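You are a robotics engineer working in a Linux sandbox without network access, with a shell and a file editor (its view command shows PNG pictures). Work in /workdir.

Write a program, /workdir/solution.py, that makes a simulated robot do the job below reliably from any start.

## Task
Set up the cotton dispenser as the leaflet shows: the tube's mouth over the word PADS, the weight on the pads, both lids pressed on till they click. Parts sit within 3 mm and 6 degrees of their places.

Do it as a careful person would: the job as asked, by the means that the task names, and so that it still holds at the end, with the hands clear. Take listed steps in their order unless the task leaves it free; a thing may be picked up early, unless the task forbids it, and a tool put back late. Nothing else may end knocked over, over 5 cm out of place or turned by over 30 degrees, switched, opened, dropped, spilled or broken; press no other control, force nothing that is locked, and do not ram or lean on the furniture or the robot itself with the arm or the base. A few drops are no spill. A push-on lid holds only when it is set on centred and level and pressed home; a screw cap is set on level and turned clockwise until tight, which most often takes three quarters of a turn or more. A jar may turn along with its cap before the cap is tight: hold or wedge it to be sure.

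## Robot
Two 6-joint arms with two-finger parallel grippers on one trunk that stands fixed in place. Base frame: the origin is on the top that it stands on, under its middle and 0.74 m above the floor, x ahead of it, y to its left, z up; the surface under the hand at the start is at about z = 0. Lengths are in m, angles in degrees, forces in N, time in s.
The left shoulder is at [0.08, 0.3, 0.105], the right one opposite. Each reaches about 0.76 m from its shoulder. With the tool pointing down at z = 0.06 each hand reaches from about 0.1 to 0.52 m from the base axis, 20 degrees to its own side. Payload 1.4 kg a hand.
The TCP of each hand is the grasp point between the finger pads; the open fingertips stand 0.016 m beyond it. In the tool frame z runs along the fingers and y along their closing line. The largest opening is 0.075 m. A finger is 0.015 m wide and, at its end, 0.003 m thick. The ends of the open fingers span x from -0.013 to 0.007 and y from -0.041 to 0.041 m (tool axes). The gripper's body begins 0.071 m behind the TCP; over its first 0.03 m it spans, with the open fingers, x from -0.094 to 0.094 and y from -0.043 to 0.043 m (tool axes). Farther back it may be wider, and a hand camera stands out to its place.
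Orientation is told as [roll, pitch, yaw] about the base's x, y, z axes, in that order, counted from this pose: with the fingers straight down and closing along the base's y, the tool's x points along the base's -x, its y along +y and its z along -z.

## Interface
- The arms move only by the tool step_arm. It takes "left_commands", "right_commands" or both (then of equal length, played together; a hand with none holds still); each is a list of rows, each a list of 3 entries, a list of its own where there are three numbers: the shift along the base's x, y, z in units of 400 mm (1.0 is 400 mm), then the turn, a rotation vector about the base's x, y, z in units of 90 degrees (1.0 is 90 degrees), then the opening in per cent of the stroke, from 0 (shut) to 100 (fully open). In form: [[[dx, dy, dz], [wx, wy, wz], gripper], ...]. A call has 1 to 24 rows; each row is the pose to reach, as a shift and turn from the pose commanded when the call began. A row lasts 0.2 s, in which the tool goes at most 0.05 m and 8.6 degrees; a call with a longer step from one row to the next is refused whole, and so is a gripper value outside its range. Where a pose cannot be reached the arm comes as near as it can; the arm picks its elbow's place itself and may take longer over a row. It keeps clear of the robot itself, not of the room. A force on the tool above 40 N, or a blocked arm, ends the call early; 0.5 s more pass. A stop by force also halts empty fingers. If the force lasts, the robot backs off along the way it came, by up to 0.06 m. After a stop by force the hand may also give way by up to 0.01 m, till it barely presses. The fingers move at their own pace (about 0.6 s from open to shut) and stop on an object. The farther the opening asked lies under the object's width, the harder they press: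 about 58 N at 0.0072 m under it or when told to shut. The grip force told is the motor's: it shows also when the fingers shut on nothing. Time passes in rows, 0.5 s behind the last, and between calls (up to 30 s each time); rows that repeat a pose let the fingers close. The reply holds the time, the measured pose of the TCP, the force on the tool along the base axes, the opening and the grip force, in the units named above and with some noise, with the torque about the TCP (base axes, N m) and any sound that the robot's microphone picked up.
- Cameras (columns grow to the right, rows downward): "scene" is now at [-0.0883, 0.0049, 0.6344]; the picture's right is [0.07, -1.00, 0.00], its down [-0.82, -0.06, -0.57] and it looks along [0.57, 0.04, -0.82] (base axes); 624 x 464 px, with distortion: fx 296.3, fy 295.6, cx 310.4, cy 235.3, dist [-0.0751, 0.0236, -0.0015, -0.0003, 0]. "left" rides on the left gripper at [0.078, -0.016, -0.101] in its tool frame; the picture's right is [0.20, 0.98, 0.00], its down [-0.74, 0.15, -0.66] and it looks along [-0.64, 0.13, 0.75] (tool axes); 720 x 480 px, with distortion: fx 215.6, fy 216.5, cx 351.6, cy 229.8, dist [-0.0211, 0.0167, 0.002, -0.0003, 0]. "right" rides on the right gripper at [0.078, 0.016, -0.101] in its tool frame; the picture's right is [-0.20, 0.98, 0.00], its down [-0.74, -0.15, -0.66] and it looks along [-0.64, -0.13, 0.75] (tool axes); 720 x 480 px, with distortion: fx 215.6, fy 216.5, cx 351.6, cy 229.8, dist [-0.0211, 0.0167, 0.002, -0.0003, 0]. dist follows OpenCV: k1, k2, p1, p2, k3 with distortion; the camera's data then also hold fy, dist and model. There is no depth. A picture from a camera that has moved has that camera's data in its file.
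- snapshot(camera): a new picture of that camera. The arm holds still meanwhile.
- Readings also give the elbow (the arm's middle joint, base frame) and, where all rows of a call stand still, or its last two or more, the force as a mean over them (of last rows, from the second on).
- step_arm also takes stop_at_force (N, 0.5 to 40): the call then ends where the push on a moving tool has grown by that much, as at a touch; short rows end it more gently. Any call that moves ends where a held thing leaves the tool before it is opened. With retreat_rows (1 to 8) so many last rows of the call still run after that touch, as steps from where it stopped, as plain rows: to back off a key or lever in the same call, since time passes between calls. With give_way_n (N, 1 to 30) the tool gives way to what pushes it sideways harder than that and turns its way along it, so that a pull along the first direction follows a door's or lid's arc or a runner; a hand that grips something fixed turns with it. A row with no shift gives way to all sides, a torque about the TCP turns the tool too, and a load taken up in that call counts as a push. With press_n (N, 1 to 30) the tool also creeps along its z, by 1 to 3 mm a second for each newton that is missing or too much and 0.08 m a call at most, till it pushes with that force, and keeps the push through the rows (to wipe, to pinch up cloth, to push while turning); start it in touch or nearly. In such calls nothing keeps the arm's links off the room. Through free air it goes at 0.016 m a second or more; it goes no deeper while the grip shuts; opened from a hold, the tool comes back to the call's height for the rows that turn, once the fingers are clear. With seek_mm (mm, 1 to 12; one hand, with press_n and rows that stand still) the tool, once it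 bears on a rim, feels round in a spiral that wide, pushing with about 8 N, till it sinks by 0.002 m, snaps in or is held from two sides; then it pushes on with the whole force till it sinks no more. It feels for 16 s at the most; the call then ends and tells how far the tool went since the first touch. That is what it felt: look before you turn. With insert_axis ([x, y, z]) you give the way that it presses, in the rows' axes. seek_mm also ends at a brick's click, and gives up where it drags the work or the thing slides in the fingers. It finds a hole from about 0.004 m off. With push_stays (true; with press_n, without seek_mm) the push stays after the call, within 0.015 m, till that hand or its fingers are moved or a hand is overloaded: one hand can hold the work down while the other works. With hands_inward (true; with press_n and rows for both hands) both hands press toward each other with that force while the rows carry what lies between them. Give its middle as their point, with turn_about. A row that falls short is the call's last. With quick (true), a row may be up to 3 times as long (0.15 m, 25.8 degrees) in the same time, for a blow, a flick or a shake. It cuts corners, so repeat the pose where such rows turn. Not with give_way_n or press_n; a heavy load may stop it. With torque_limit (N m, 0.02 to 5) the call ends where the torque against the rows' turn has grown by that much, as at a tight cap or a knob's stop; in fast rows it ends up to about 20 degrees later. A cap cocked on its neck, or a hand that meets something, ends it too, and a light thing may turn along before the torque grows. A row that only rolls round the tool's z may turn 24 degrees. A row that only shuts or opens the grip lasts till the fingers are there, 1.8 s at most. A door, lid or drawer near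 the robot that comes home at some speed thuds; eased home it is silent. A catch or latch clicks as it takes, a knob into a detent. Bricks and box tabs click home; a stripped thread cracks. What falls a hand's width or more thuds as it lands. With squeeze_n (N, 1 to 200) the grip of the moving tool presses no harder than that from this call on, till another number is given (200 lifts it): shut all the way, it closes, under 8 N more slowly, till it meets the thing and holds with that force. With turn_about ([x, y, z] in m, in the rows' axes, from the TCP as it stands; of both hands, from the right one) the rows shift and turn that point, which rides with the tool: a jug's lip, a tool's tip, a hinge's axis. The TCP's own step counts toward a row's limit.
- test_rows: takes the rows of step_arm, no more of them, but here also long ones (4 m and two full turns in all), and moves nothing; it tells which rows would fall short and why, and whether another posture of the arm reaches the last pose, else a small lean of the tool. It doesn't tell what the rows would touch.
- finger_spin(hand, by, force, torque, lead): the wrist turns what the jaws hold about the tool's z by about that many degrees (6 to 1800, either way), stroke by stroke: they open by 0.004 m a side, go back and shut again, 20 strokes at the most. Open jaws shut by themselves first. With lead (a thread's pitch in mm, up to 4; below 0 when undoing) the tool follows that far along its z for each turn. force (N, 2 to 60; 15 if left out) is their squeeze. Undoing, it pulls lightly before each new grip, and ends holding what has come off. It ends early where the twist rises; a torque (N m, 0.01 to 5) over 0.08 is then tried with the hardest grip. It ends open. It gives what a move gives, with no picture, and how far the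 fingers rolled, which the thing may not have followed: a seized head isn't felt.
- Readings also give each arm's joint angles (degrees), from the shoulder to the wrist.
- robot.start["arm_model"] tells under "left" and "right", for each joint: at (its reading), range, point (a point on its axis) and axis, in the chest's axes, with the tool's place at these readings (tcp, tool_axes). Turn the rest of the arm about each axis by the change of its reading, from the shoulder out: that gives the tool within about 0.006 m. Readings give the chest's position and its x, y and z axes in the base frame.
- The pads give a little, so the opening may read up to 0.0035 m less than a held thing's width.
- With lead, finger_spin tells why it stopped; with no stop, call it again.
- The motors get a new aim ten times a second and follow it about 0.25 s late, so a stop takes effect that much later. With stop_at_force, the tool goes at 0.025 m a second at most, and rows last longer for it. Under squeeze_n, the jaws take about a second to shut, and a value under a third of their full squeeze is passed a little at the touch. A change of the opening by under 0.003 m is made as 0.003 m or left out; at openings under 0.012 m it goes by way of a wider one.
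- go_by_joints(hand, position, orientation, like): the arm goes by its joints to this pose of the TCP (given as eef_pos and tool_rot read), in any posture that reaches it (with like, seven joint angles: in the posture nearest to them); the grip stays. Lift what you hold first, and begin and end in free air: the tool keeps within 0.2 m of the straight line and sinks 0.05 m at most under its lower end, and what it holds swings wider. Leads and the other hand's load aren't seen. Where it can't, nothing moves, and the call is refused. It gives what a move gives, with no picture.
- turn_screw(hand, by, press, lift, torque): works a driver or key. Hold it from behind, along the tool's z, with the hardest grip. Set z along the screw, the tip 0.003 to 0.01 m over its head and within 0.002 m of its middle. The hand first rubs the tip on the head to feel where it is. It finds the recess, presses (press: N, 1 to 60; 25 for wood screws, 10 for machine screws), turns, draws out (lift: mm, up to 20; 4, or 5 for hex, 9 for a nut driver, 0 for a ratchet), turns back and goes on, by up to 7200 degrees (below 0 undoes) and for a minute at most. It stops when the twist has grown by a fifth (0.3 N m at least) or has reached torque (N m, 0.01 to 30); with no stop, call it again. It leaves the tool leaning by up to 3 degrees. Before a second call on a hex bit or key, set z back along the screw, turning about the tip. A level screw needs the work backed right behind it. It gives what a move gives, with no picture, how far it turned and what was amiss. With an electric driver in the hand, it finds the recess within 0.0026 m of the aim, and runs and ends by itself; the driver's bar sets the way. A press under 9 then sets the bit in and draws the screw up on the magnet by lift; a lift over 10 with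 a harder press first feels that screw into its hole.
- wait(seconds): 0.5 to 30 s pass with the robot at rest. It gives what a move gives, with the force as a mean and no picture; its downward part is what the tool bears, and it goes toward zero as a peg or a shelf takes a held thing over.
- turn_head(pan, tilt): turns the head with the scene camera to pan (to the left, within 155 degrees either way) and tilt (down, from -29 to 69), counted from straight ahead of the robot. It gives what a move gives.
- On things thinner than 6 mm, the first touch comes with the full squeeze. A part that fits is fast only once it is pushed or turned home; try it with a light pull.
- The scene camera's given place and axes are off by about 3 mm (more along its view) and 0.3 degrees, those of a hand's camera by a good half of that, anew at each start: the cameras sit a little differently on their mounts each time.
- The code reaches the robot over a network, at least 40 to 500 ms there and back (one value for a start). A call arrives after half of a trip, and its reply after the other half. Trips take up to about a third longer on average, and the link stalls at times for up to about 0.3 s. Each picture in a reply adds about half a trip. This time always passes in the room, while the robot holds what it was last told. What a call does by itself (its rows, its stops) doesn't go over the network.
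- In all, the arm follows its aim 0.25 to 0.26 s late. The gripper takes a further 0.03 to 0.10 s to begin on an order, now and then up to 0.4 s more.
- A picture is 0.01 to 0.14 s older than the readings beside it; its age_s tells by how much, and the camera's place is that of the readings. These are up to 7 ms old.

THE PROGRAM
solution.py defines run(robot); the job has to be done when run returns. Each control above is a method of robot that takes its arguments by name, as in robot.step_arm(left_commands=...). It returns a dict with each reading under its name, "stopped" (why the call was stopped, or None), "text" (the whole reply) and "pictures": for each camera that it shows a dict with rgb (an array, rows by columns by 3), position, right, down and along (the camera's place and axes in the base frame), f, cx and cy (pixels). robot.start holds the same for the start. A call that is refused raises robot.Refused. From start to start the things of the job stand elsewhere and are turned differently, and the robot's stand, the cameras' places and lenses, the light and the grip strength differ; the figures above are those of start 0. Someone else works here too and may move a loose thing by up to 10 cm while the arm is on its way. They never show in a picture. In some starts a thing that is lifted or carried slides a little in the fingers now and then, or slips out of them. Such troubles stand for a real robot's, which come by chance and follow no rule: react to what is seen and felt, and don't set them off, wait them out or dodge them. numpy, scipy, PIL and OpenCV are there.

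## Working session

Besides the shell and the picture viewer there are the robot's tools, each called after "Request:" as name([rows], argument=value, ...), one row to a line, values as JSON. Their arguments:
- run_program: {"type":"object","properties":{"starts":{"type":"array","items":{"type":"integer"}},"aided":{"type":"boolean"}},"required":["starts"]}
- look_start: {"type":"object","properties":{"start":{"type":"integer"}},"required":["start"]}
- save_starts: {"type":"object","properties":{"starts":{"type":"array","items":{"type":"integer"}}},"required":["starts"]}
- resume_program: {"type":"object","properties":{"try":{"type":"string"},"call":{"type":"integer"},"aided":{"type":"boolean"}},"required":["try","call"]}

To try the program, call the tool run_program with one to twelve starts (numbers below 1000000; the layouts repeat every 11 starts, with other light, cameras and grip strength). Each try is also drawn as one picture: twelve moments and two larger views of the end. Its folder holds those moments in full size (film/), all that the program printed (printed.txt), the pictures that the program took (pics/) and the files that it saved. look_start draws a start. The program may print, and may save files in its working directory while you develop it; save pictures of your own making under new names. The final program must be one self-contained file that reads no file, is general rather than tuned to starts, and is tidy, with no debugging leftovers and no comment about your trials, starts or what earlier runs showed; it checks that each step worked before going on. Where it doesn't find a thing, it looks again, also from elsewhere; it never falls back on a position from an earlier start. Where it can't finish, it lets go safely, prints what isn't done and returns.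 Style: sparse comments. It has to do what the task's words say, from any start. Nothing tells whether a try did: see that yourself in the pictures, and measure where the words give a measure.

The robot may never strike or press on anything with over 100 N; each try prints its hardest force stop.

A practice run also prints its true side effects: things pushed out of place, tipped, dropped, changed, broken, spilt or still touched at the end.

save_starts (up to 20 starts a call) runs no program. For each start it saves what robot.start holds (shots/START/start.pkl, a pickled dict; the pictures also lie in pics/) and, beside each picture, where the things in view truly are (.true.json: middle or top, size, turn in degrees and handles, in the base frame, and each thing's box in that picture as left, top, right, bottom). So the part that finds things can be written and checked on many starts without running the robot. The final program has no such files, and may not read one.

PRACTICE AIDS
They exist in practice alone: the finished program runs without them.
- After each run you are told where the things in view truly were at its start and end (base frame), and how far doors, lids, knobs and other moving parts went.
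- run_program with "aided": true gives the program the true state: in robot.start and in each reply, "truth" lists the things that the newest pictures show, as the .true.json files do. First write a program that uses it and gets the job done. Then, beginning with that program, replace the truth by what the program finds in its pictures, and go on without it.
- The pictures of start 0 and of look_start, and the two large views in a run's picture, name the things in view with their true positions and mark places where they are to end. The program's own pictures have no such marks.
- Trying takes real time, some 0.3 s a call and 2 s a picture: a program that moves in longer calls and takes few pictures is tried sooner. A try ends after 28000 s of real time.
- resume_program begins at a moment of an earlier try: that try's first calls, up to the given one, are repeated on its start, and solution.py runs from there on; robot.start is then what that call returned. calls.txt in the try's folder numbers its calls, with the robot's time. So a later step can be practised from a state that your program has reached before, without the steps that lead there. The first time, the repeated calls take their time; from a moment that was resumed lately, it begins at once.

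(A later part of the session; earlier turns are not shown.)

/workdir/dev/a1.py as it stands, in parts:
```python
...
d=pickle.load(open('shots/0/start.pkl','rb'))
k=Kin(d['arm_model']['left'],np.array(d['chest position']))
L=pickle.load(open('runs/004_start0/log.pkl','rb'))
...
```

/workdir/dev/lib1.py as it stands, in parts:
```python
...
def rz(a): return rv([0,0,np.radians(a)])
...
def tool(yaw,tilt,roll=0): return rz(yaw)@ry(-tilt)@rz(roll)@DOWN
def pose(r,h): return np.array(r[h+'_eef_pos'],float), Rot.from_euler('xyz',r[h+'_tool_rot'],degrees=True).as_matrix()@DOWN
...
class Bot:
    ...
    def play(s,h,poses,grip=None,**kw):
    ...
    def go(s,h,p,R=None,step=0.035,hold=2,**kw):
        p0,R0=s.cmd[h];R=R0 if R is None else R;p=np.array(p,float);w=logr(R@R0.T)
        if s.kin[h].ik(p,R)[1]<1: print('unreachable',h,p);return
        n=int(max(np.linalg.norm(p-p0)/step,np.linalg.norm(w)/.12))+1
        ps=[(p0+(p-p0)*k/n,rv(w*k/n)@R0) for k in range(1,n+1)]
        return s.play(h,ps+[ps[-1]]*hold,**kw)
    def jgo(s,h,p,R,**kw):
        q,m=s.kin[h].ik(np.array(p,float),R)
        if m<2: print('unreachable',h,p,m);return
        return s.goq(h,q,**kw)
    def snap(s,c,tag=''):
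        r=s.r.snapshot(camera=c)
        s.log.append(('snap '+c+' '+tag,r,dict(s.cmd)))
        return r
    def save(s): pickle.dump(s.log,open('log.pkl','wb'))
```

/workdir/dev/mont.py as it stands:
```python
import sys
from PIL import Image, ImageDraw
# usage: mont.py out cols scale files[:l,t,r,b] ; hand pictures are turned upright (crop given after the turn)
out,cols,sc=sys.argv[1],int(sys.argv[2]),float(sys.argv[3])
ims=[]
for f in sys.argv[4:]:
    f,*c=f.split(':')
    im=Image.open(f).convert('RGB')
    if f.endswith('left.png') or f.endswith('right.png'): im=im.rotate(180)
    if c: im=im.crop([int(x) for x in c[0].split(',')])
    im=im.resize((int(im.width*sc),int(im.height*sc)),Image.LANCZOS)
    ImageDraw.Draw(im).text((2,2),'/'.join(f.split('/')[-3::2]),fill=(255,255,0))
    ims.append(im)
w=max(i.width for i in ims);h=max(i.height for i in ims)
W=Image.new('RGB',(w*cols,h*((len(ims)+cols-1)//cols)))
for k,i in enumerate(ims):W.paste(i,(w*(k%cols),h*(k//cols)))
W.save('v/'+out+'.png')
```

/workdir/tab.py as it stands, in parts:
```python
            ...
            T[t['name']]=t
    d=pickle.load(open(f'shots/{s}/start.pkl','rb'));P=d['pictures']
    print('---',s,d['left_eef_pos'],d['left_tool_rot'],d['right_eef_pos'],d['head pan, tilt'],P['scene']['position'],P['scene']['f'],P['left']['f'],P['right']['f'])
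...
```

Request:
run_program(starts=[0,2])

```text
start 0: the program ran to its end; ended at 171 s after 72 calls; force stops 0; side effects: none; picture: runs/005_start0/film.png
truly, at the start (base frame, m): dispenser block middle [0.355, 0.114, 0.014], turned -121.0 degrees; pad tube middle [0.324, 0.285, 0.059], turned -24.0 degrees; cotton pad stack middle [0.234, 0.347, 0.033], turned -112.0 degrees; steel weight middle [0.168, 0.183, 0.012], turned -74.0 degrees; square bud jar middle [0.499, -0.148, 0.044], turned -88.0 degrees; cotton bud sheaf middle [0.426, -0.297, 0.037], turned -82.0 degrees; toner bottle middle [0.511, -0.257, 0.053], turned -64.0 degrees; round bamboo lid middle [0.158, 0.347, 0.014], turned -84.0 degrees; square bamboo lid middle [0.207, -0.197, 0.014], turned -89.0 degrees; wipe drawer middle [0.445, -0.372, 0.015], turned -89.0 degrees; wipe drawer middle [0.29, -0.37, 0.015], turned -92.0 degrees; wipe drawer middle [0.285, -0.46, 0.015], turned -88.0 degrees; dispenser leaflet middle [0.595, 0.116, 0.133], turned -93.0 degrees; green unit frame middle [0.388, -0.555, 0.059], turned -90.0 degrees; drawer unit leaflet middle [0.599, -0.645, 0.133], turned -90.0 degrees
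truly, at the end (base frame, m): dispenser block middle [0.355, 0.114, 0.014], turned -121.0 degrees; pad tube middle [0.324, 0.285, 0.059], turned -24.0 degrees; cotton pad stack middle [0.234, 0.347, 0.033], turned -112.0 degrees; steel weight middle [0.168, 0.183, 0.012], turned -74.0 degrees; square bud jar middle [0.499, -0.148, 0.044], turned -88.0 degrees; cotton bud sheaf middle [0.426, -0.297, 0.037], turned -82.0 degrees; toner bottle middle [0.511, -0.257, 0.053], turned -64.0 degrees; round bamboo lid middle [0.158, 0.347, 0.014], turned -84.0 degrees; square bamboo lid middle [0.207, -0.197, 0.014], turned -89.0 degrees; wipe drawer middle [0.29, -0.37, 0.015], turned -92.0 degrees; wipe drawer middle [0.445, -0.372, 0.015], turned -89.0 degrees; wipe drawer middle [0.285, -0.46, 0.015], turned -88.0 degrees; green unit frame middle [0.388, -0.555, 0.059], turned -90.0 degrees; dispenser leaflet middle [0.595, 0.116, 0.133], turned -93.0 degrees; drawer unit leaflet middle [0.599, -0.645, 0.133], turned -90.0 degrees
12  0.1  -0.59 -0.15  0.23] [-1.4  1.6 -0.7]
dither 1.6 2 -1 [ 0.06 -0.07 -0.26  0.54  0.27  0.15] [ 1.4 -1.  -1. ]
left q [54.49 29.48 62.09 38.43 89.61 -0.33]
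1 [ 0.29  1.69 -2.46  1.65  1.48  1.47] [ 0.24  1.52 -1.63  1.49  1.1   0.98] [-5.4, 9.2, -6.2] [-0.08, -0.09, -0.08]
-1 [-0.08 -2.24  0.89 -1.77 -1.7  -1.57] [-0.06 -1.8   0.81 -1.14 -0.96 -1.02] [6.6, -7.6, 4.3] [0.09, 0.1, 0.12]
1 [ 0.13  1.17 -1.02  1.76  1.88  1.51] [ 0.07  1.04 -1.08  1.12  1.13  0.99] [-6.6, 8.7, -4.8] [-0.08, -0.04, -0.15]
-1 [-0.13 -1.76  1.2  -1.76 -1.54 -1.  ] [-0.08 -1.62  0.85 -1.16 -0.93 -0.86] [5.8, -8.5, 5.1] [0.08, 0.11, 0.13]
dither 2 1 1 [-0.12 -0.84 -0.26 -0.6  -0.57 -0.4 ] [ -0.6   1.2 -11.2]
dither 2 1 -1 [ 0.13  0.89 -0.85  0.86  0.63  0.58] [-0.5  0.5  4.6]
dither 1.6 2 1 [ 0.08 -1.19  0.2  -0.61 -0.27 -0.13] [  1.4   0.6 -11.3]
dither 1.6 2 -1 [ 0.02  0.29 -0.63  0.24  0.35  0.21] [-1.2  0.6 -1.1]
right q [ 23.09 -15.01  97.19  69.85  91.45   2.72]
1 [ 0.29  0.85 -1.53  1.35  1.34  1.13] [ 0.33  0.79 -1.5   1.24  0.95  0.71] [-3.6, -4.0, -5.3] [0.09, -0.07, 0.12]
-1 [-0.69 -0.77  1.19 -1.88 -1.78 -1.56] [-0.64 -0.76  0.88 -1.09 -1.27 -0.82] [1.6, 2.3, 4.9] [-0.07, 0.1, -0.12]
1 [ 0.45  0.73 -1.33  1.79  1.42  1.21] [ 0.44  0.76 -1.11  0.96  0.7   0.64] [-2.8, -3.0, -5.6] [0.11, -0.06, 0.1]
-1 [-0.4  -1.11  1.61 -2.27 -1.53 -1.31] [-0.42 -1.05  1.44 -1.55 -0.95 -0.8 ] [2.3, 2.1, 4.6] [-0.05, 0.07, -0.08]
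dither 2 1 1 [ 0.01 -0.59  0.41 -0.74 -0.39 -0.28] [-0.4 -1.2 -1.2]
dither 2 1 -1 [ 0.28  0.14 -0.5   0.59  0.42  0.26] [ 0.9  0.1 -1.4]
dither 1.6 2 1 [ 0.03 -0.16 -0.28 -0.27 -0.1  -0.08] [-1.2 -0.9 -2.5]
dither 1.6 2 -1 [-0.23 -0.29 -0.33  0.31 -0.19 -0.21] [ 0.7  1.  -2.6]
right q [54.49 29.48 62.09 38.43 89.61 -0.33]
1 [ 0.24  1.64 -1.68  1.43  1.4   1.25] [ 0.17  1.24 -0.54  0.48  0.98  0.86] [-6.1, -9.5, -4.3] [0.09, -0.03, 0.16]
-1 [-0.08 -3.06  2.08 -2.63 -1.79 -1.35] [-0.01 -2.53  1.97 -1.88 -1.08 -0.85] [7.4, 8.0, 3.5] [-0.08, 0.08, -0.15]
1 [ 0.02  1.74 -1.31  1.67  1.59  1.18] [-0.03  1.46 -1.37  1.09  0.81  0.52] [-5.9, -10.3, -6.0] [0.07, -0.08, 0.13]
-1 [ 0.02 -2.6   1.49 -2.21 -1.68 -1.37] [ 0.15 -2.19  1.47 -1.73 -0.62 -0.56] [5.5, 7.7, 4.3] [-0.08, 0.1, -0.09]
dither 2 1 1 [ 0.05 -1.24  0.12 -0.88 -0.52 -0.35] [  1.   -1.6 -13. ]
dither 2 1 -1 [ 0.    0.43 -0.36  0.53  0.26  0.13] [-0.4  0.5  2.9]
dither 1.6 2 1 [-0.03 -1.1  -0.54 -0.16 -0.21 -0.07] [  0.1  -0.3 -14.4]
dither 1.6 2 -1 [-0.12  0.97 -0.93  0.65 -0.19 -0.08] [-1.5 -1.   4.3]

start 2: the program ran to its end; ended at 164 s after 72 calls; force stops 0; side effects: none; picture: runs/005_start2/film.png
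truly, at the start (base frame, m): dispenser block middle [0.321, 0.108, 0.014], turned -58.0 degrees; pad tube middle [0.284, 0.283, 0.059], turned -21.0 degrees; cotton pad stack middle [0.27, 0.399, 0.033], turned -83.0 degrees; steel weight middle [0.18, 0.232, 0.012], turned -78.0 degrees; square bud jar middle [0.403, -0.173, 0.044], turned -67.0 degrees; cotton bud sheaf middle [0.342, -0.294, 0.037], turned -120.0 degrees; toner bottle middle [0.454, -0.24, 0.053], turned -91.0 degrees; round bamboo lid middle [0.182, 0.365, 0.014], turned -102.0 degrees; square bamboo lid middle [0.172, -0.106, 0.014], turned -106.0 degrees; wipe drawer middle [0.445, -0.372, 0.015], turned -89.0 degrees; wipe drawer middle [0.29, -0.37, 0.015], turned -92.0 degrees; wipe drawer middle [0.285, -0.46, 0.015], turned -88.0 degrees; green unit frame middle [0.388, -0.555, 0.059], turned -90.0 degrees; dispenser leaflet middle [0.582, 0.02, 0.133], turned -90.0 degrees; drawer unit leaflet middle [0.599, -0.645, 0.133], turned -90.0 degrees
truly, at the end (base frame, m): dispenser block middle [0.321, 0.108, 0.014], turned -58.0 degrees; pad tube middle [0.284, 0.283, 0.059], turned -21.0 degrees; cotton pad stack middle [0.27, 0.399, 0.033], turned -83.0 degrees; steel weight middle [0.18, 0.232, 0.012], turned -78.0 degrees; square bud jar middle [0.403, -0.173, 0.044], turned -67.0 degrees; cotton bud sheaf middle [0.342, -0.294, 0.037], turned -120.0 degrees; toner bottle middle [0.454, -0.24, 0.053], turned -91.0 degrees; round bamboo lid middle [0.182, 0.365, 0.014], turned -102.0 degrees; square bamboo lid middle [0.172, -0.106, 0.014], turned -106.0 degrees; wipe drawer middle [0.29, -0.37, 0.015], turned -92.0 degrees; wipe drawer middle [0.445, -0.372, 0.015], turned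 -89.0 degrees; wipe drawer middle [0.285, -0.46, 0.015], turned -88.0 degrees; green unit frame middle [0.388, -0.555, 0.059], turned -90.0 degrees; drawer unit leaflet middle [0.599, -0.645, 0.133], turned -90.0 degrees; dispenser leaflet middle [0.582, 0.02, 0.133], turned -90.0 degrees
[-0.09 -0.17  0.08 -0.73 -0.51  0.08] [-1.8  2.  -1.2]
dither 1.6 2 -1 [-0.16 -0.14 -0.04  0.39  0.21  0.04] [ 1.1 -1.9 -0.3]
left q [54.49 29.48 62.09 38.43 89.61 -0.33]
1 [ 0.09  1.7  -1.62  1.6   1.41  1.09] [ 0.06  1.53 -1.31  1.07  1.12  0.72] [-4.7, 8.8, -5.2] [-0.12, -0.08, -0.12]
-1 [ 0.09 -2.53  1.39 -2.38 -1.7  -1.12] [ 0.12 -1.8   0.91 -1.24 -1.13 -0.59] [6.2, -8.4, 5.7] [0.12, 0.08, 0.1]
1 [-0.04  1.34 -1.28  1.63  1.31  1.  ] [-0.04  1.21 -0.84  1.02  1.02  0.72] [-5.8, 10.1, -6.1] [-0.1, -0.06, -0.12]
-1 [ 0.12 -2.24  1.22 -2.6  -1.68 -1.09] [ 0.17 -1.62  1.07 -1.79 -0.88 -0.61] [6.6, -8.5, 5.1] [0.15, 0.08, 0.08]
dither 2 1 1 [ 0.09 -1.04 -0.07 -0.89 -0.67 -0.13] [  1.3   2.8 -12.5]
dither 2 1 -1 [ 0.03  0.7  -0.41  0.6   0.52  0.33] [-0.9 -0.4  5.3]
dither 1.6 2 1 [ 0.1  -1.   -0.08 -0.61 -0.28  0.21] [  1.2   1.7 -11.5]
dither 1.6 2 -1 [0.17 0.09 0.34 0.26 0.54 0.1 ] [ 1.  -1.1  4. ]
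right q [ 23.09 -15.01  97.19  69.85  91.45   2.72]
1 [ 0.61  0.81 -1.67  1.42  1.3   1.24] [ 0.47  0.76 -1.43  1.19  0.86  0.75] [-1.9, -3.8, -5.8] [0.11, -0.08, 0.14]
-1 [-0.28 -0.66  1.01 -2.01 -1.37 -1.2 ] [-0.25 -0.74  1.   -1.32 -0.72 -0.56] [1.8, 3.0, 4.7] [-0.07, 0.1, -0.15]
1 [ 0.51  0.84 -1.72  1.88  1.61  1.34] [ 0.45  0.87 -1.78  1.44  0.96  0.73] [-2.7, -3.2, -5.8] [0.03, -0.06, 0.1]
-1 [-0.6  -0.8   1.05 -1.81 -1.73 -1.65] [-0.58 -0.73  0.75 -1.08 -1.18 -1.2 ] [2.0, 2.8, 4.6] [-0.07, 0.09, -0.11]
dither 2 1 1 [-0.16 -0.08 -0.16 -0.49 -0.68 -0.43] [-1.7 -1.7 -1.8]
dither 2 1 -1 [ 0.24  0.2  -0.75  0.57  0.45  0.48] [ 0.1 -0.1 -2.5]
dither 1.6 2 1 [-0.03 -0.18 -0.05 -0.49 -0.32 -0.31] [-1.4 -1.2 -1.6]
dither 1.6 2 -1 [ 0.12 -0.15 -0.23  0.29  0.2   0.37] [ 0.9  0.1 -1.5]
right q [54.49 29.48 62.09 38.43 89.61 -0.33]
1 [ 0.28  1.86 -1.84  0.77  1.44  1.25] [ 0.18  1.83 -1.8   0.75  1.15  0.99] [-4.1, -6.7, -4.4] [0.01, -0.03, 0.15]
-1 [-0.14 -2.12  0.77 -1.78 -1.75 -1.61] [-0.07 -1.91  0.93 -1.36 -1.   -0.96] [5.6, 7.8, 4.1] [-0.11, 0.1, -0.08]
1 [-0.01  1.43 -0.89  1.45  1.6   1.36] [-0.05  1.3  -0.85  0.93  0.96  0.85] [-5.0, -8.6, -4.2] [0.09, -0.05, 0.13]
-1 [-0.11 -2.43  1.43 -2.12 -1.8  -1.4 ] [-0.07 -2.02  1.38 -1.6  -1.01 -0.9 ] [6.1, 7.7, 4.3] [-0.09, 0.06, -0.14]
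dither 2 1 1 [-0.   -1.15  0.71 -0.96 -0.61 -0.52] [ 1.3 -0.5 -8.3]
dither 2 1 -1 [ 0.24 -0.08 -0.38  0.25  0.46  0.48] [ 1.1 -0.7 -2.7]
dither 1.6 2 1 [ 0.06 -1.18 -0.01 -0.51 -0.49 -0.15] [  1.6  -1.  -12.4]
dither 1.6 2 -1 [-0.12 -0.12  0.6  -0.18  0.12  0.18] [-0.5  1.6  2.6]
```

```bash
cd /workdir; cat runs/005_start0/printed.txt; head -9 runs/006_start2/printed.txt
```

```text
left q [ 23.09 -15.01  97.19  69.85  91.45   2.72]
1 [ 0.57  0.38 -1.24  1.26  1.62  1.47] [ 0.53  0.34 -1.03  0.95  1.14  1.06] [-1.7, 2.9, -5.4] [-0.09, -0.07, -0.12]
-1 [-1.07 -0.72  1.29 -1.94 -2.17 -1.89] [-0.61 -0.74  1.17 -1.18 -1.   -0.88] [2.4, -2.1, 4.4] [0.09, 0.09, 0.14]
1 [ 0.42  0.92 -1.72  2.01  1.68  1.54] [ 0.42  0.85 -1.5   1.2   1.11  1.06] [-2.7, 3.8, -4.9] [-0.08, -0.08, -0.13]
-1 [-0.64 -0.4   0.97 -1.83 -1.66 -1.69] [-0.61 -0.39  0.9  -1.16 -1.05 -1.13] [2.2, -2.5, 5.0] [0.1, 0.08, 0.13]
dither 2 1 1 [-0.2  -0.13  0.37 -0.78 -0.65 -0.55] [-1.6  1.3  0.5]
dither 2 1 -1 [ 0.17  0.05 -0.89  0.86  0.57  0.51] [ 0.9 -0.9 -3.5]
dither 1.6 2 1 [ 0.07 -0.12  0.1  -0.59 -0.15  0.23] [-1.4  1.6 -0.7]
dither 1.6 2 -1 [ 0.06 -0.07 -0.26  0.54  0.27  0.15] [ 1.4 -1.  -1. ]
left q [54.49 29.48 62.09 38.43 89.61 -0.33]
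1 [ 0.29  1.69 -2.46  1.65  1.48  1.47] [ 0.24  1.52 -1.63  1.49  1.1   0.98] [-5.4, 9.2, -6.2] [-0.08, -0.09, -0.08]
-1 [-0.08 -2.24  0.89 -1.77 -1.7  -1.57] [-0.06 -1.8   0.81 -1.14 -0.96 -1.02] [6.6, -7.6, 4.3] [0.09, 0.1, 0.12]
1 [ 0.13  1.17 -1.02  1.76  1.88  1.51] [ 0.07  1.04 -1.08  1.12  1.13  0.99] [-6.6, 8.7, -4.8] [-0.08, -0.04, -0.15]
-1 [-0.13 -1.76  1.2  -1.76 -1.54 -1.  ] [-0.08 -1.62  0.85 -1.16 -0.93 -0.86] [5.8, -8.5, 5.1] [0.08, 0.11, 0.13]
dither 2 1 1 [-0.12 -0.84 -0.26 -0.6  -0.57 -0.4 ] [ -0.6   1.2 -11.2]
dither 2 1 -1 [ 0.13  0.89 -0.85  0.86  0.63  0.58] [-0.5  0.5  4.6]
dither 1.6 2 1 [ 0.08 -1.19  0.2  -0.61 -0.27 -0.13] [  1.4   0.6 -11.3]
dither 1.6 2 -1 [ 0.02  0.29 -0.63  0.24  0.35  0.21] [-1.2  0.6 -1.1]
right q [ 23.09 -15.01  97.19  69.85  91.45   2.72]
1 [ 0.29  0.85 -1.53  1.35  1.34  1.13] [ 0.33  0.79 -1.5   1.24  0.95  0.71] [-3.6, -4.0, -5.3] [0.09, -0.07, 0.12]
-1 [-0.69 -0.77  1.19 -1.88 -1.78 -1.56] [-0.64 -0.76  0.88 -1.09 -1.27 -0.82] [1.6, 2.3, 4.9] [-0.07, 0.1, -0.12]
1 [ 0.45  0.73 -1.33  1.79  1.42  1.21] [ 0.44  0.76 -1.11  0.96  0.7   0.64] [-2.8, -3.0, -5.6] [0.11, -0.06, 0.1]
-1 [-0.4  -1.11  1.61 -2.27 -1.53 -1.31] [-0.42 -1.05  1.44 -1.55 -0.95 -0.8 ] [2.3, 2.1, 4.6] [-0.05, 0.07, -0.08]
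dither 2 1 1 [ 0.01 -0.59  0.41 -0.74 -0.39 -0.28] [-0.4 -1.2 -1.2]
dither 2 1 -1 [ 0.28  0.14 -0.5   0.59  0.42  0.26] [ 0.9  0.1 -1.4]
dither 1.6 2 1 [ 0.03 -0.16 -0.28 -0.27 -0.1  -0.08] [-1.2 -0.9 -2.5]
dither 1.6 2 -1 [-0.23 -0.29 -0.33  0.31 -0.19 -0.21] [ 0.7  1.  -2.6]
right q [54.49 29.48 62.09 38.43 89.61 -0.33]
1 [ 0.24  1.64 -1.68  1.43  1.4   1.25] [ 0.17  1.24 -0.54  0.48  0.98  0.86] [-6.1, -9.5, -4.3] [0.09, -0.03, 0.16]
-1 [-0.08 -3.06  2.08 -2.63 -1.79 -1.35] [-0.01 -2.53  1.97 -1.88 -1.08 -0.85] [7.4, 8.0, 3.5] [-0.08, 0.08, -0.15]
1 [ 0.02  1.74 -1.31  1.67  1.59  1.18] [-0.03  1.46 -1.37  1.09  0.81  0.52] [-5.9, -10.3, -6.0] [0.07, -0.08, 0.13]
-1 [ 0.02 -2.6   1.49 -2.21 -1.68 -1.37] [ 0.15 -2.19  1.47 -1.73 -0.62 -0.56] [5.5, 7.7, 4.3] [-0.08, 0.1, -0.09]
dither 2 1 1 [ 0.05 -1.24  0.12 -0.88 -0.52 -0.35] [  1.   -1.6 -13. ]
dither 2 1 -1 [ 0.    0.43 -0.36  0.53  0.26  0.13] [-0.4  0.5  2.9]
dither 1.6 2 1 [-0.03 -1.1  -0.54 -0.16 -0.21 -0.07] [  0.1  -0.3 -14.4]
dither 1.6 2 -1 [-0.12  0.97 -0.93  0.65 -0.19 -0.08] [-1.5 -1.   4.3]head: cannot open 'runs/006_start2/printed.txt' for reading: No such file or directory
```

```bash
cd /workdir; cat > dev/e4.py <<'E'

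def run(robot):
    b=Bot(robot)
    T={t['name']:t for t in robot.start['truth']}
    def look(h,name,dz,tilt,dyaw=0,back=0.0,side=0,tag=''):
        g=1 if h=='left' else -1
        c=np.array(T[name]['centre']);az=np.degrees(np.arctan2(c[1]-.3*g,c[0]-.06))+dyaw
        p=np.array([c[0],c[1],dz])+rz(az)@[-back,side,0]
        if b.jgo(h,p,tool(az,tilt),hold=3): b.snap(h,name+tag)
    try:
        b.go('left',[0.40,0.292,0.22],tool(0,25));b.go('right',[0.40,-0.292,0.22],tool(0,25))
        for h in ('left','right'):
            b.jgo(h,[0.36,0.4 if h=='left' else -.3,0.3],tool(20 if h=='left' else 0,60))
            for gr in (0,50,100):
                b.play(h,[b.cmd[h]]*3,grip=gr);b.snap(h,f'grip {gr}')
        b.snap('scene')
        b.jgo('left',[0.33,0.06,0.24],tool(-42,30));b.jgo('right',[0.30,0.0,0.14],tool(50,45));b.snap('right','other');b.snap('left','other')
        b.jgo('right',[0.29,-0.04,0.30],tool(50,45));b.snap('right','other');b.snap('left','other')
        b.jgo('right',[0.36,-.3,0.22],tool(0,30))
        B='dispenser block'
        for h in ('left','right'):
            m=0 if h=='left' else 14
            for a in ((.2,22+m,0,0),(.15,15+m,25,0),(.15,15+m,-25,0),(.15,40,0,0.08),(.1,8+m,0,0.0),(.06,5+m,0,0),(.06,8+m,40,0),(.06,8+m,-40,0),(.06,25,0,0,-.05),(.06,25,20,0,.04),(.07,40,10,0.03),(.07,45,30,0.03),(.16,25+m,0,0.05,-.1),(.16,25+m,0,0.05),(.16,25+m,0,0.05,.1),(.16,25+m,0,0.05),(.2,35+m,30,0.05),(.16,25+m,0,0.05),(.16,15+m,-30,0.05),(.16,25+m,0,0.05)):
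                look(h,B,*a)
            if h=='left':
                for n,L in (('pad tube',((.17,20,0,0.03),(.15,15,30,0),(.15,20,55,0),(.15,30,40,.03),(.15,15,-20,0))),('cotton pad stack',((.16,10,0,0),(.1,0,0,0),(.1,15,40,0))),('round bamboo lid',((.12,-5,30,0),(.07,-10,25,0),(.12,-5,30,0))),('steel weight',((.12,0,0,0),(.05,0,0,0),(.05,15,50,0),(.12,0,0,0)))):
                    for a in L: look(h,n,*a)
                b.jgo('left',[0.3,0.2,0.22],tool(-20,25));b.jgo('left',[0.33,0.42,0.22],tool(20,25))
            else:
                for n,L in (('square bud jar',((.17,25,0,0.03),(.12,18,0,0),(.12,20,30,0),(.12,25,-30,0),(.12,40,0,.04),(.07,35,0,.06),(.17,25,0,0.03))),('toner bottle',((.16,25,0,0),(.14,30,-25,0.0),(.14,35,-30,0.04))),('cotton bud sheaf',((.15,15,0,0),(.105,10,0,0),(.105,35,0,0.02))),('square bamboo lid',((.12,0,0,0),(.06,0,0,0),(.055,20,-40,0),(.055,40,-60,0),(.12,0,0,0)))):
                    for a in L: look(h,n,*a)
    finally:
        b.save()
E
cat dev/lib1.py dev/e4.py > solution.py
```

```text
(no output)
```

Request:
run_program(starts=[0], aided=true)

```text
start 0: the program ran to its end; ended at 339 s after 177 calls; force stops 0; side effects: none; picture: runs/006_start0/film.png
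truly, at the start (base frame, m): dispenser block middle [0.355, 0.114, 0.014], turned -121.0 degrees; pad tube middle [0.324, 0.285, 0.059], turned -24.0 degrees; cotton pad stack middle [0.234, 0.347, 0.033], turned -112.0 degrees; steel weight middle [0.168, 0.183, 0.012], turned -74.0 degrees; square bud jar middle [0.499, -0.148, 0.044], turned -88.0 degrees; cotton bud sheaf middle [0.426, -0.297, 0.037], turned -82.0 degrees; toner bottle middle [0.511, -0.257, 0.053], turned -64.0 degrees; round bamboo lid middle [0.158, 0.347, 0.014], turned -84.0 degrees; square bamboo lid middle [0.207, -0.197, 0.014], turned -89.0 degrees; wipe drawer middle [0.445, -0.372, 0.015], turned -89.0 degrees; wipe drawer middle [0.29, -0.37, 0.015], turned -92.0 degrees; wipe drawer middle [0.285, -0.46, 0.015], turned -88.0 degrees; dispenser leaflet middle [0.595, 0.116, 0.133], turned -93.0 degrees; green unit frame middle [0.388, -0.555, 0.059], turned -90.0 degrees; drawer unit leaflet middle [0.599, -0.645, 0.133], turned -90.0 degrees
truly, at the end (base frame, m): dispenser block middle [0.354, 0.114, 0.014], turned -121.0 degrees; pad tube middle [0.324, 0.285, 0.059], turned -24.0 degrees; cotton pad stack middle [0.234, 0.347, 0.033], turned -112.0 degrees; steel weight middle [0.168, 0.183, 0.012], turned -74.0 degrees; square bud jar middle [0.499, -0.148, 0.044], turned -88.0 degrees; cotton bud sheaf middle [0.426, -0.297, 0.037], turned -82.0 degrees; toner bottle middle [0.511, -0.257, 0.053], turned -64.0 degrees; round bamboo lid middle [0.158, 0.347, 0.014], turned -84.0 degrees; square bamboo lid middle [0.207, -0.197, 0.014], turned -89.0 degrees; wipe drawer middle [0.29, -0.37, 0.015], turned -92.0 degrees; wipe drawer middle [0.285, -0.46, 0.015], turned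 -88.0 degrees; wipe drawer middle [0.445, -0.372, 0.015], turned -89.0 degrees; green unit frame middle [0.388, -0.555, 0.059], turned -90.0 degrees; dispenser leaflet middle [0.595, 0.116, 0.133], turned -93.0 degrees
```

```bash
cd /workdir; ls runs/006_start0/pics/*.png | xargs -n1 basename | tr '\n' ' '; df -h . | tail -1; du -sh runs/006_start0
```

```text
000_left.png 000_right.png 000_scene.png 006_left.png 008_left.png 011_left.png 015_right.png 017_right.png 019_right.png 020_scene.png 024_right.png 025_left.png 027_right.png 028_left.png 033_left.png 035_left.png 038_left.png 040_left.png 043_left.png 045_left.png 048_left.png 052_left.png 055_left.png 057_left.png 060_left.png 062_left.png 065_left.png 067_left.png 070_left.png 072_left.png 075_left.png 077_left.png 080_left.png 082_left.png 085_left.png 087_left.png 090_left.png 092_left.png 095_left.png 097_left.png 099_left.png 102_left.png 104_left.png 106_left.png 109_left.png 112_left.png 115_left.png 117_left.png 120_left.png 125_right.png 127_right.png 129_right.png 132_right.png 134_right.png 136_right.png 139_right.png 142_right.png 145_right.png 147_right.png 149_right.png 151_right.png 154_right.png 156_right.png 158_right.png 160_right.png 162_right.png 165_right.png 167_right.png 169_right.png 172_right.png 174_right.png 176_right.png 178_right.png 181_right.png 183_right.png 185_right.png 187_right.png 189_right.png 192_right.png 194_right.png 196_right.png 198_right.png 200_right.png 203_right.png 205_right.png 207_right.png 210_right.png /dev/vda        252G  1.6G   80G   2% /
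129M	runs/006_start0
```

```bash
cd /workdir; P=runs/006_start0/pics; ls -l --time-style=full-iso $P/006_left.png $P/210_right.png runs/006_start0/film.png; python3 dev/mont.py a 3 0.9 $P/{006_left,008_left,015_right,024_right,025_left,027_right,028_left,045_left,149_right}.png
```

```text
-rw-r--r-- 1 agent agent 1308770 1970-01-01 00:00:00.000000000 +0000 runs/006_start0/film.png
-rw-r--r-- 1 agent agent  431692 1970-01-01 00:00:00.000000000 +0000 runs/006_start0/pics/006_left.png
-rw-r--r-- 1 agent agent  518783 1970-01-01 00:00:00.000000000 +0000 runs/006_start0/pics/210_right.png
```

View /workdir/v/a.png

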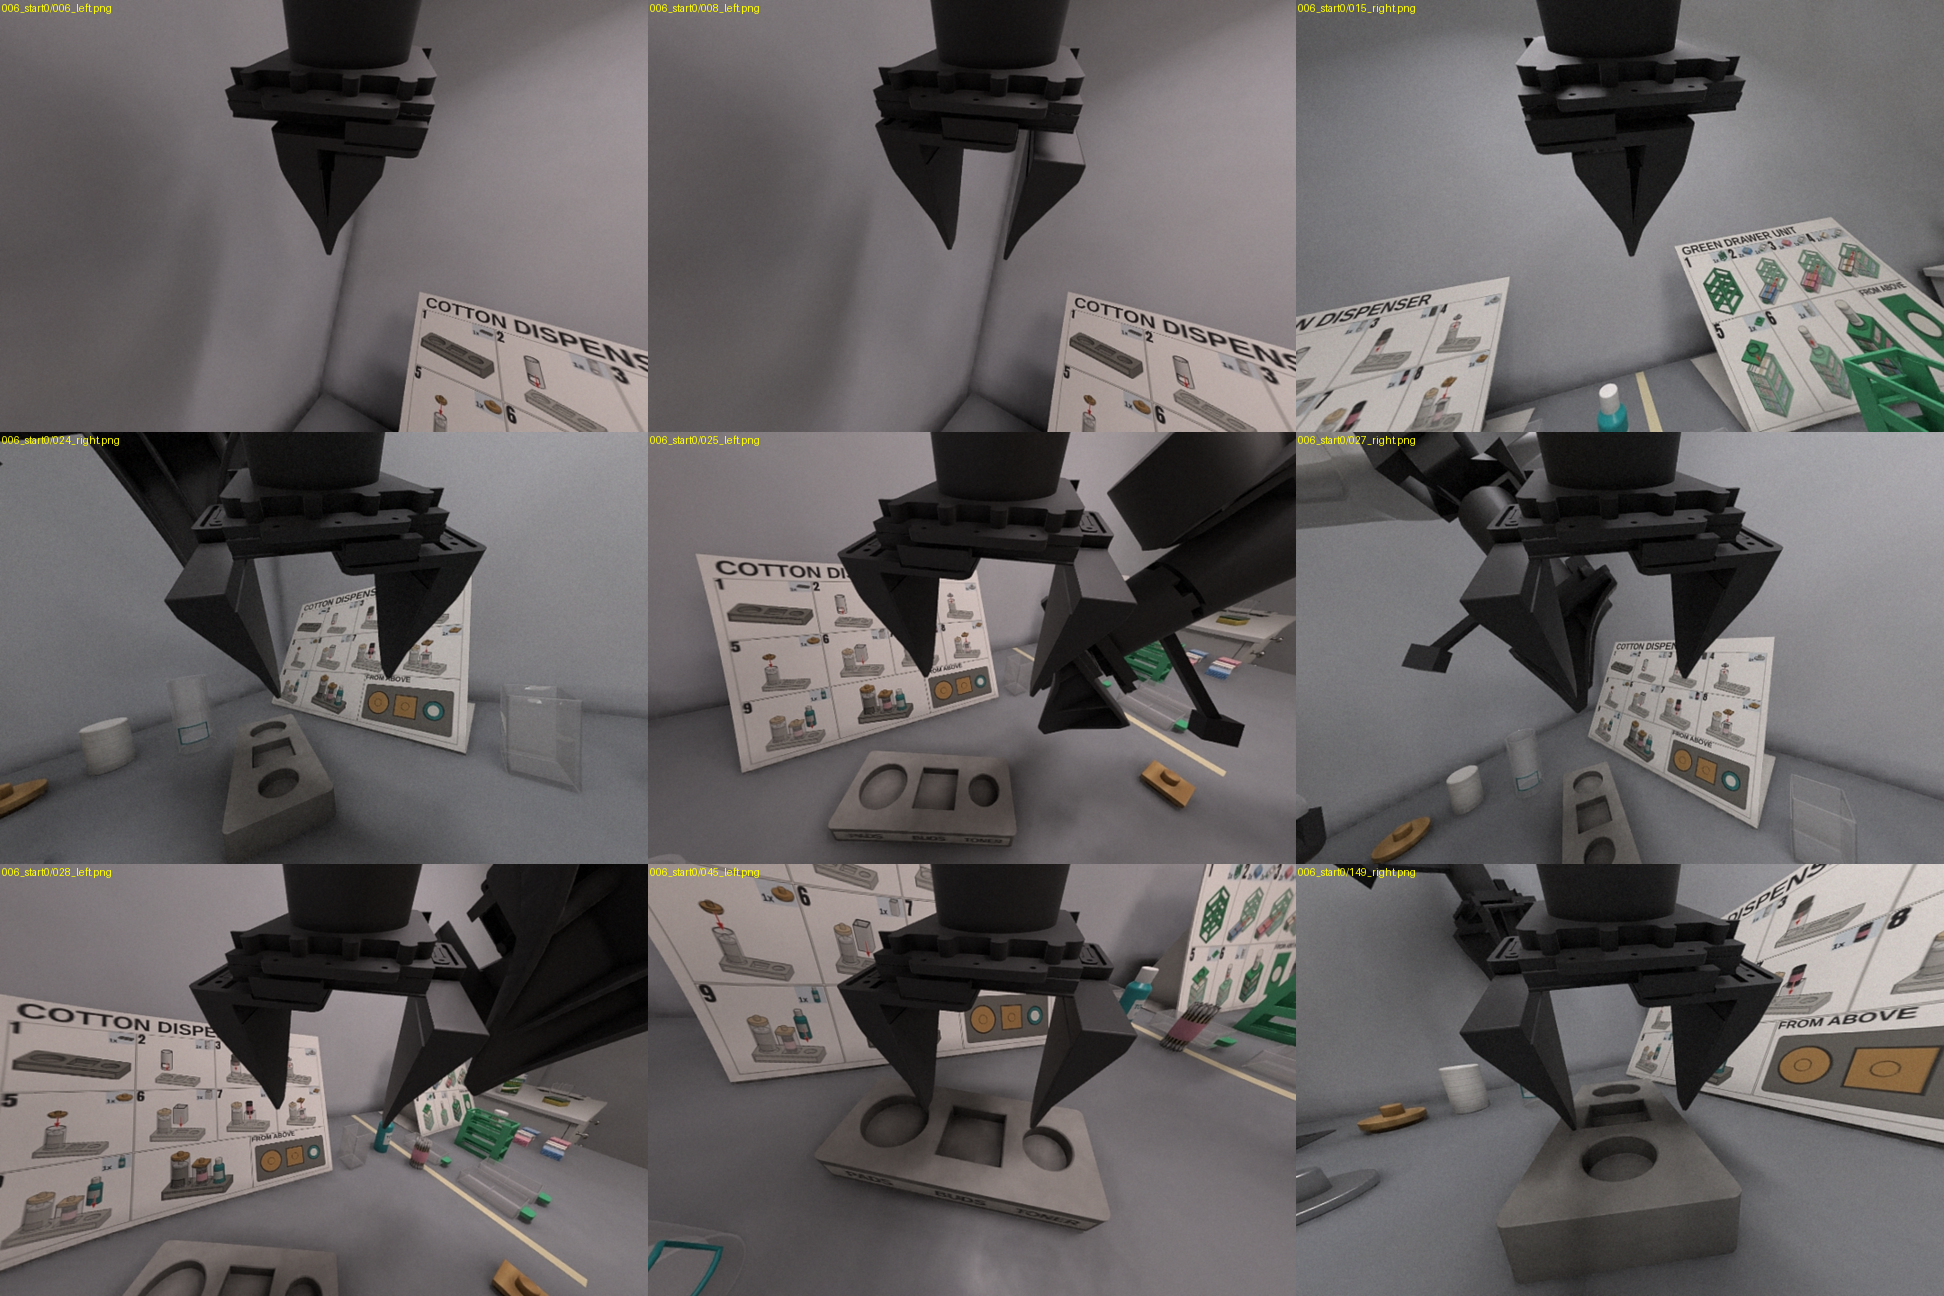

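```bash
cd /workdir; python3 - <<'E'
import cv2,numpy as np,pickle
out=[]
for f in ('011_left','008_left'):
    im=cv2.imread(f'runs/006_start0/pics/{f}.png')
    im=(255*(im/255.)**0.55).astype(np.uint8)
    x0,y0,x1,y1=160,170,530,440;s=4
    c=cv2.resize(im[y0:y1,x0:x1],None,fx=s,fy=s,interpolation=cv2.INTER_CUBIC)
    for x in range(x0,x1,20):
        cv2.putText(c,str(x),((x-x0)*s,12),0,.4,(0,255,255))
        for y in range(180,y1,20):
            cv2.circle(c,((x-x0)*s+2,(y-y0)*s+2),1,(0,255,255),-1)
    for y in range(180,y1,20):cv2.putText(c,str(y),(0,(y-y0)*s),0,.4,(0,255,255))
    out.append(c)
cv2.imwrite('v/a.png',np.vstack(out))
L=pickle.load(open('runs/006_start0/log.pkl','rb'))
for i,(t,r,c) in enumerate(L[:20]):
    if t.startswith('snap'): print(t,L[i-1][1].get('left_width'),L[i-1][1].get('right_width'))
import sys;sys.path.insert(0,'dev')
from lib1 import *
np.set_printoptions(precision=4)
for s in (0,3):
  d=pickle.load(open(f'shots/{s}/start.pkl','rb'))
  for h in('left','right'):
    p,R=pose(d,h);P=d['pictures'][h]
    print(R.T@(P['position']-p),(R.T@np.c_[P['right'],P['down'],P['along']]).T.ravel(),P['cx'],P['cy'],P['dist'])
E
```

```text
snap left grip 0 0.0 0.075
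snap left grip 50 0.038 0.075
snap left grip 100 0.075 0.075
snap right grip 0 0.075 0.0
snap right grip 50 0.075 0.038
snap right grip 100 0.075 0.075
snap scene  None None
snap right other 0.0747 0.0745
[ 0.0772 -0.0163 -0.1012] [ 0.2023  0.9793  0.002  -0.738   0.1538 -0.6569 -0.6437  0.1314  0.7539] 351.6 229.8 [-0.0211  0.0167  0.002  -0.0003  0.    ]
[ 0.078   0.0165 -0.1021] [-0.2034  0.9792  0.0013 -0.7388 -0.1525 -0.6564 -0.6424 -0.1344  0.7545] 351.6 229.8 [-0.0211  0.0167  0.002  -0.0003  0.    ]
[ 0.0788 -0.0162 -0.1012] [ 0.2021  0.9793  0.002  -0.739   0.1539 -0.6559 -0.6427  0.1311  0.7548] 351.6 229.8 [-0.0211  0.0167  0.002  -0.0003  0.    ]
[ 0.0769  0.0158 -0.1024] [-0.204   0.979   0.0022 -0.738  -0.1524 -0.6573 -0.6432 -0.1357  0.7537] 351.6 229.8 [-0.0211  0.0167  0.002  -0.0003  0.    ]
```

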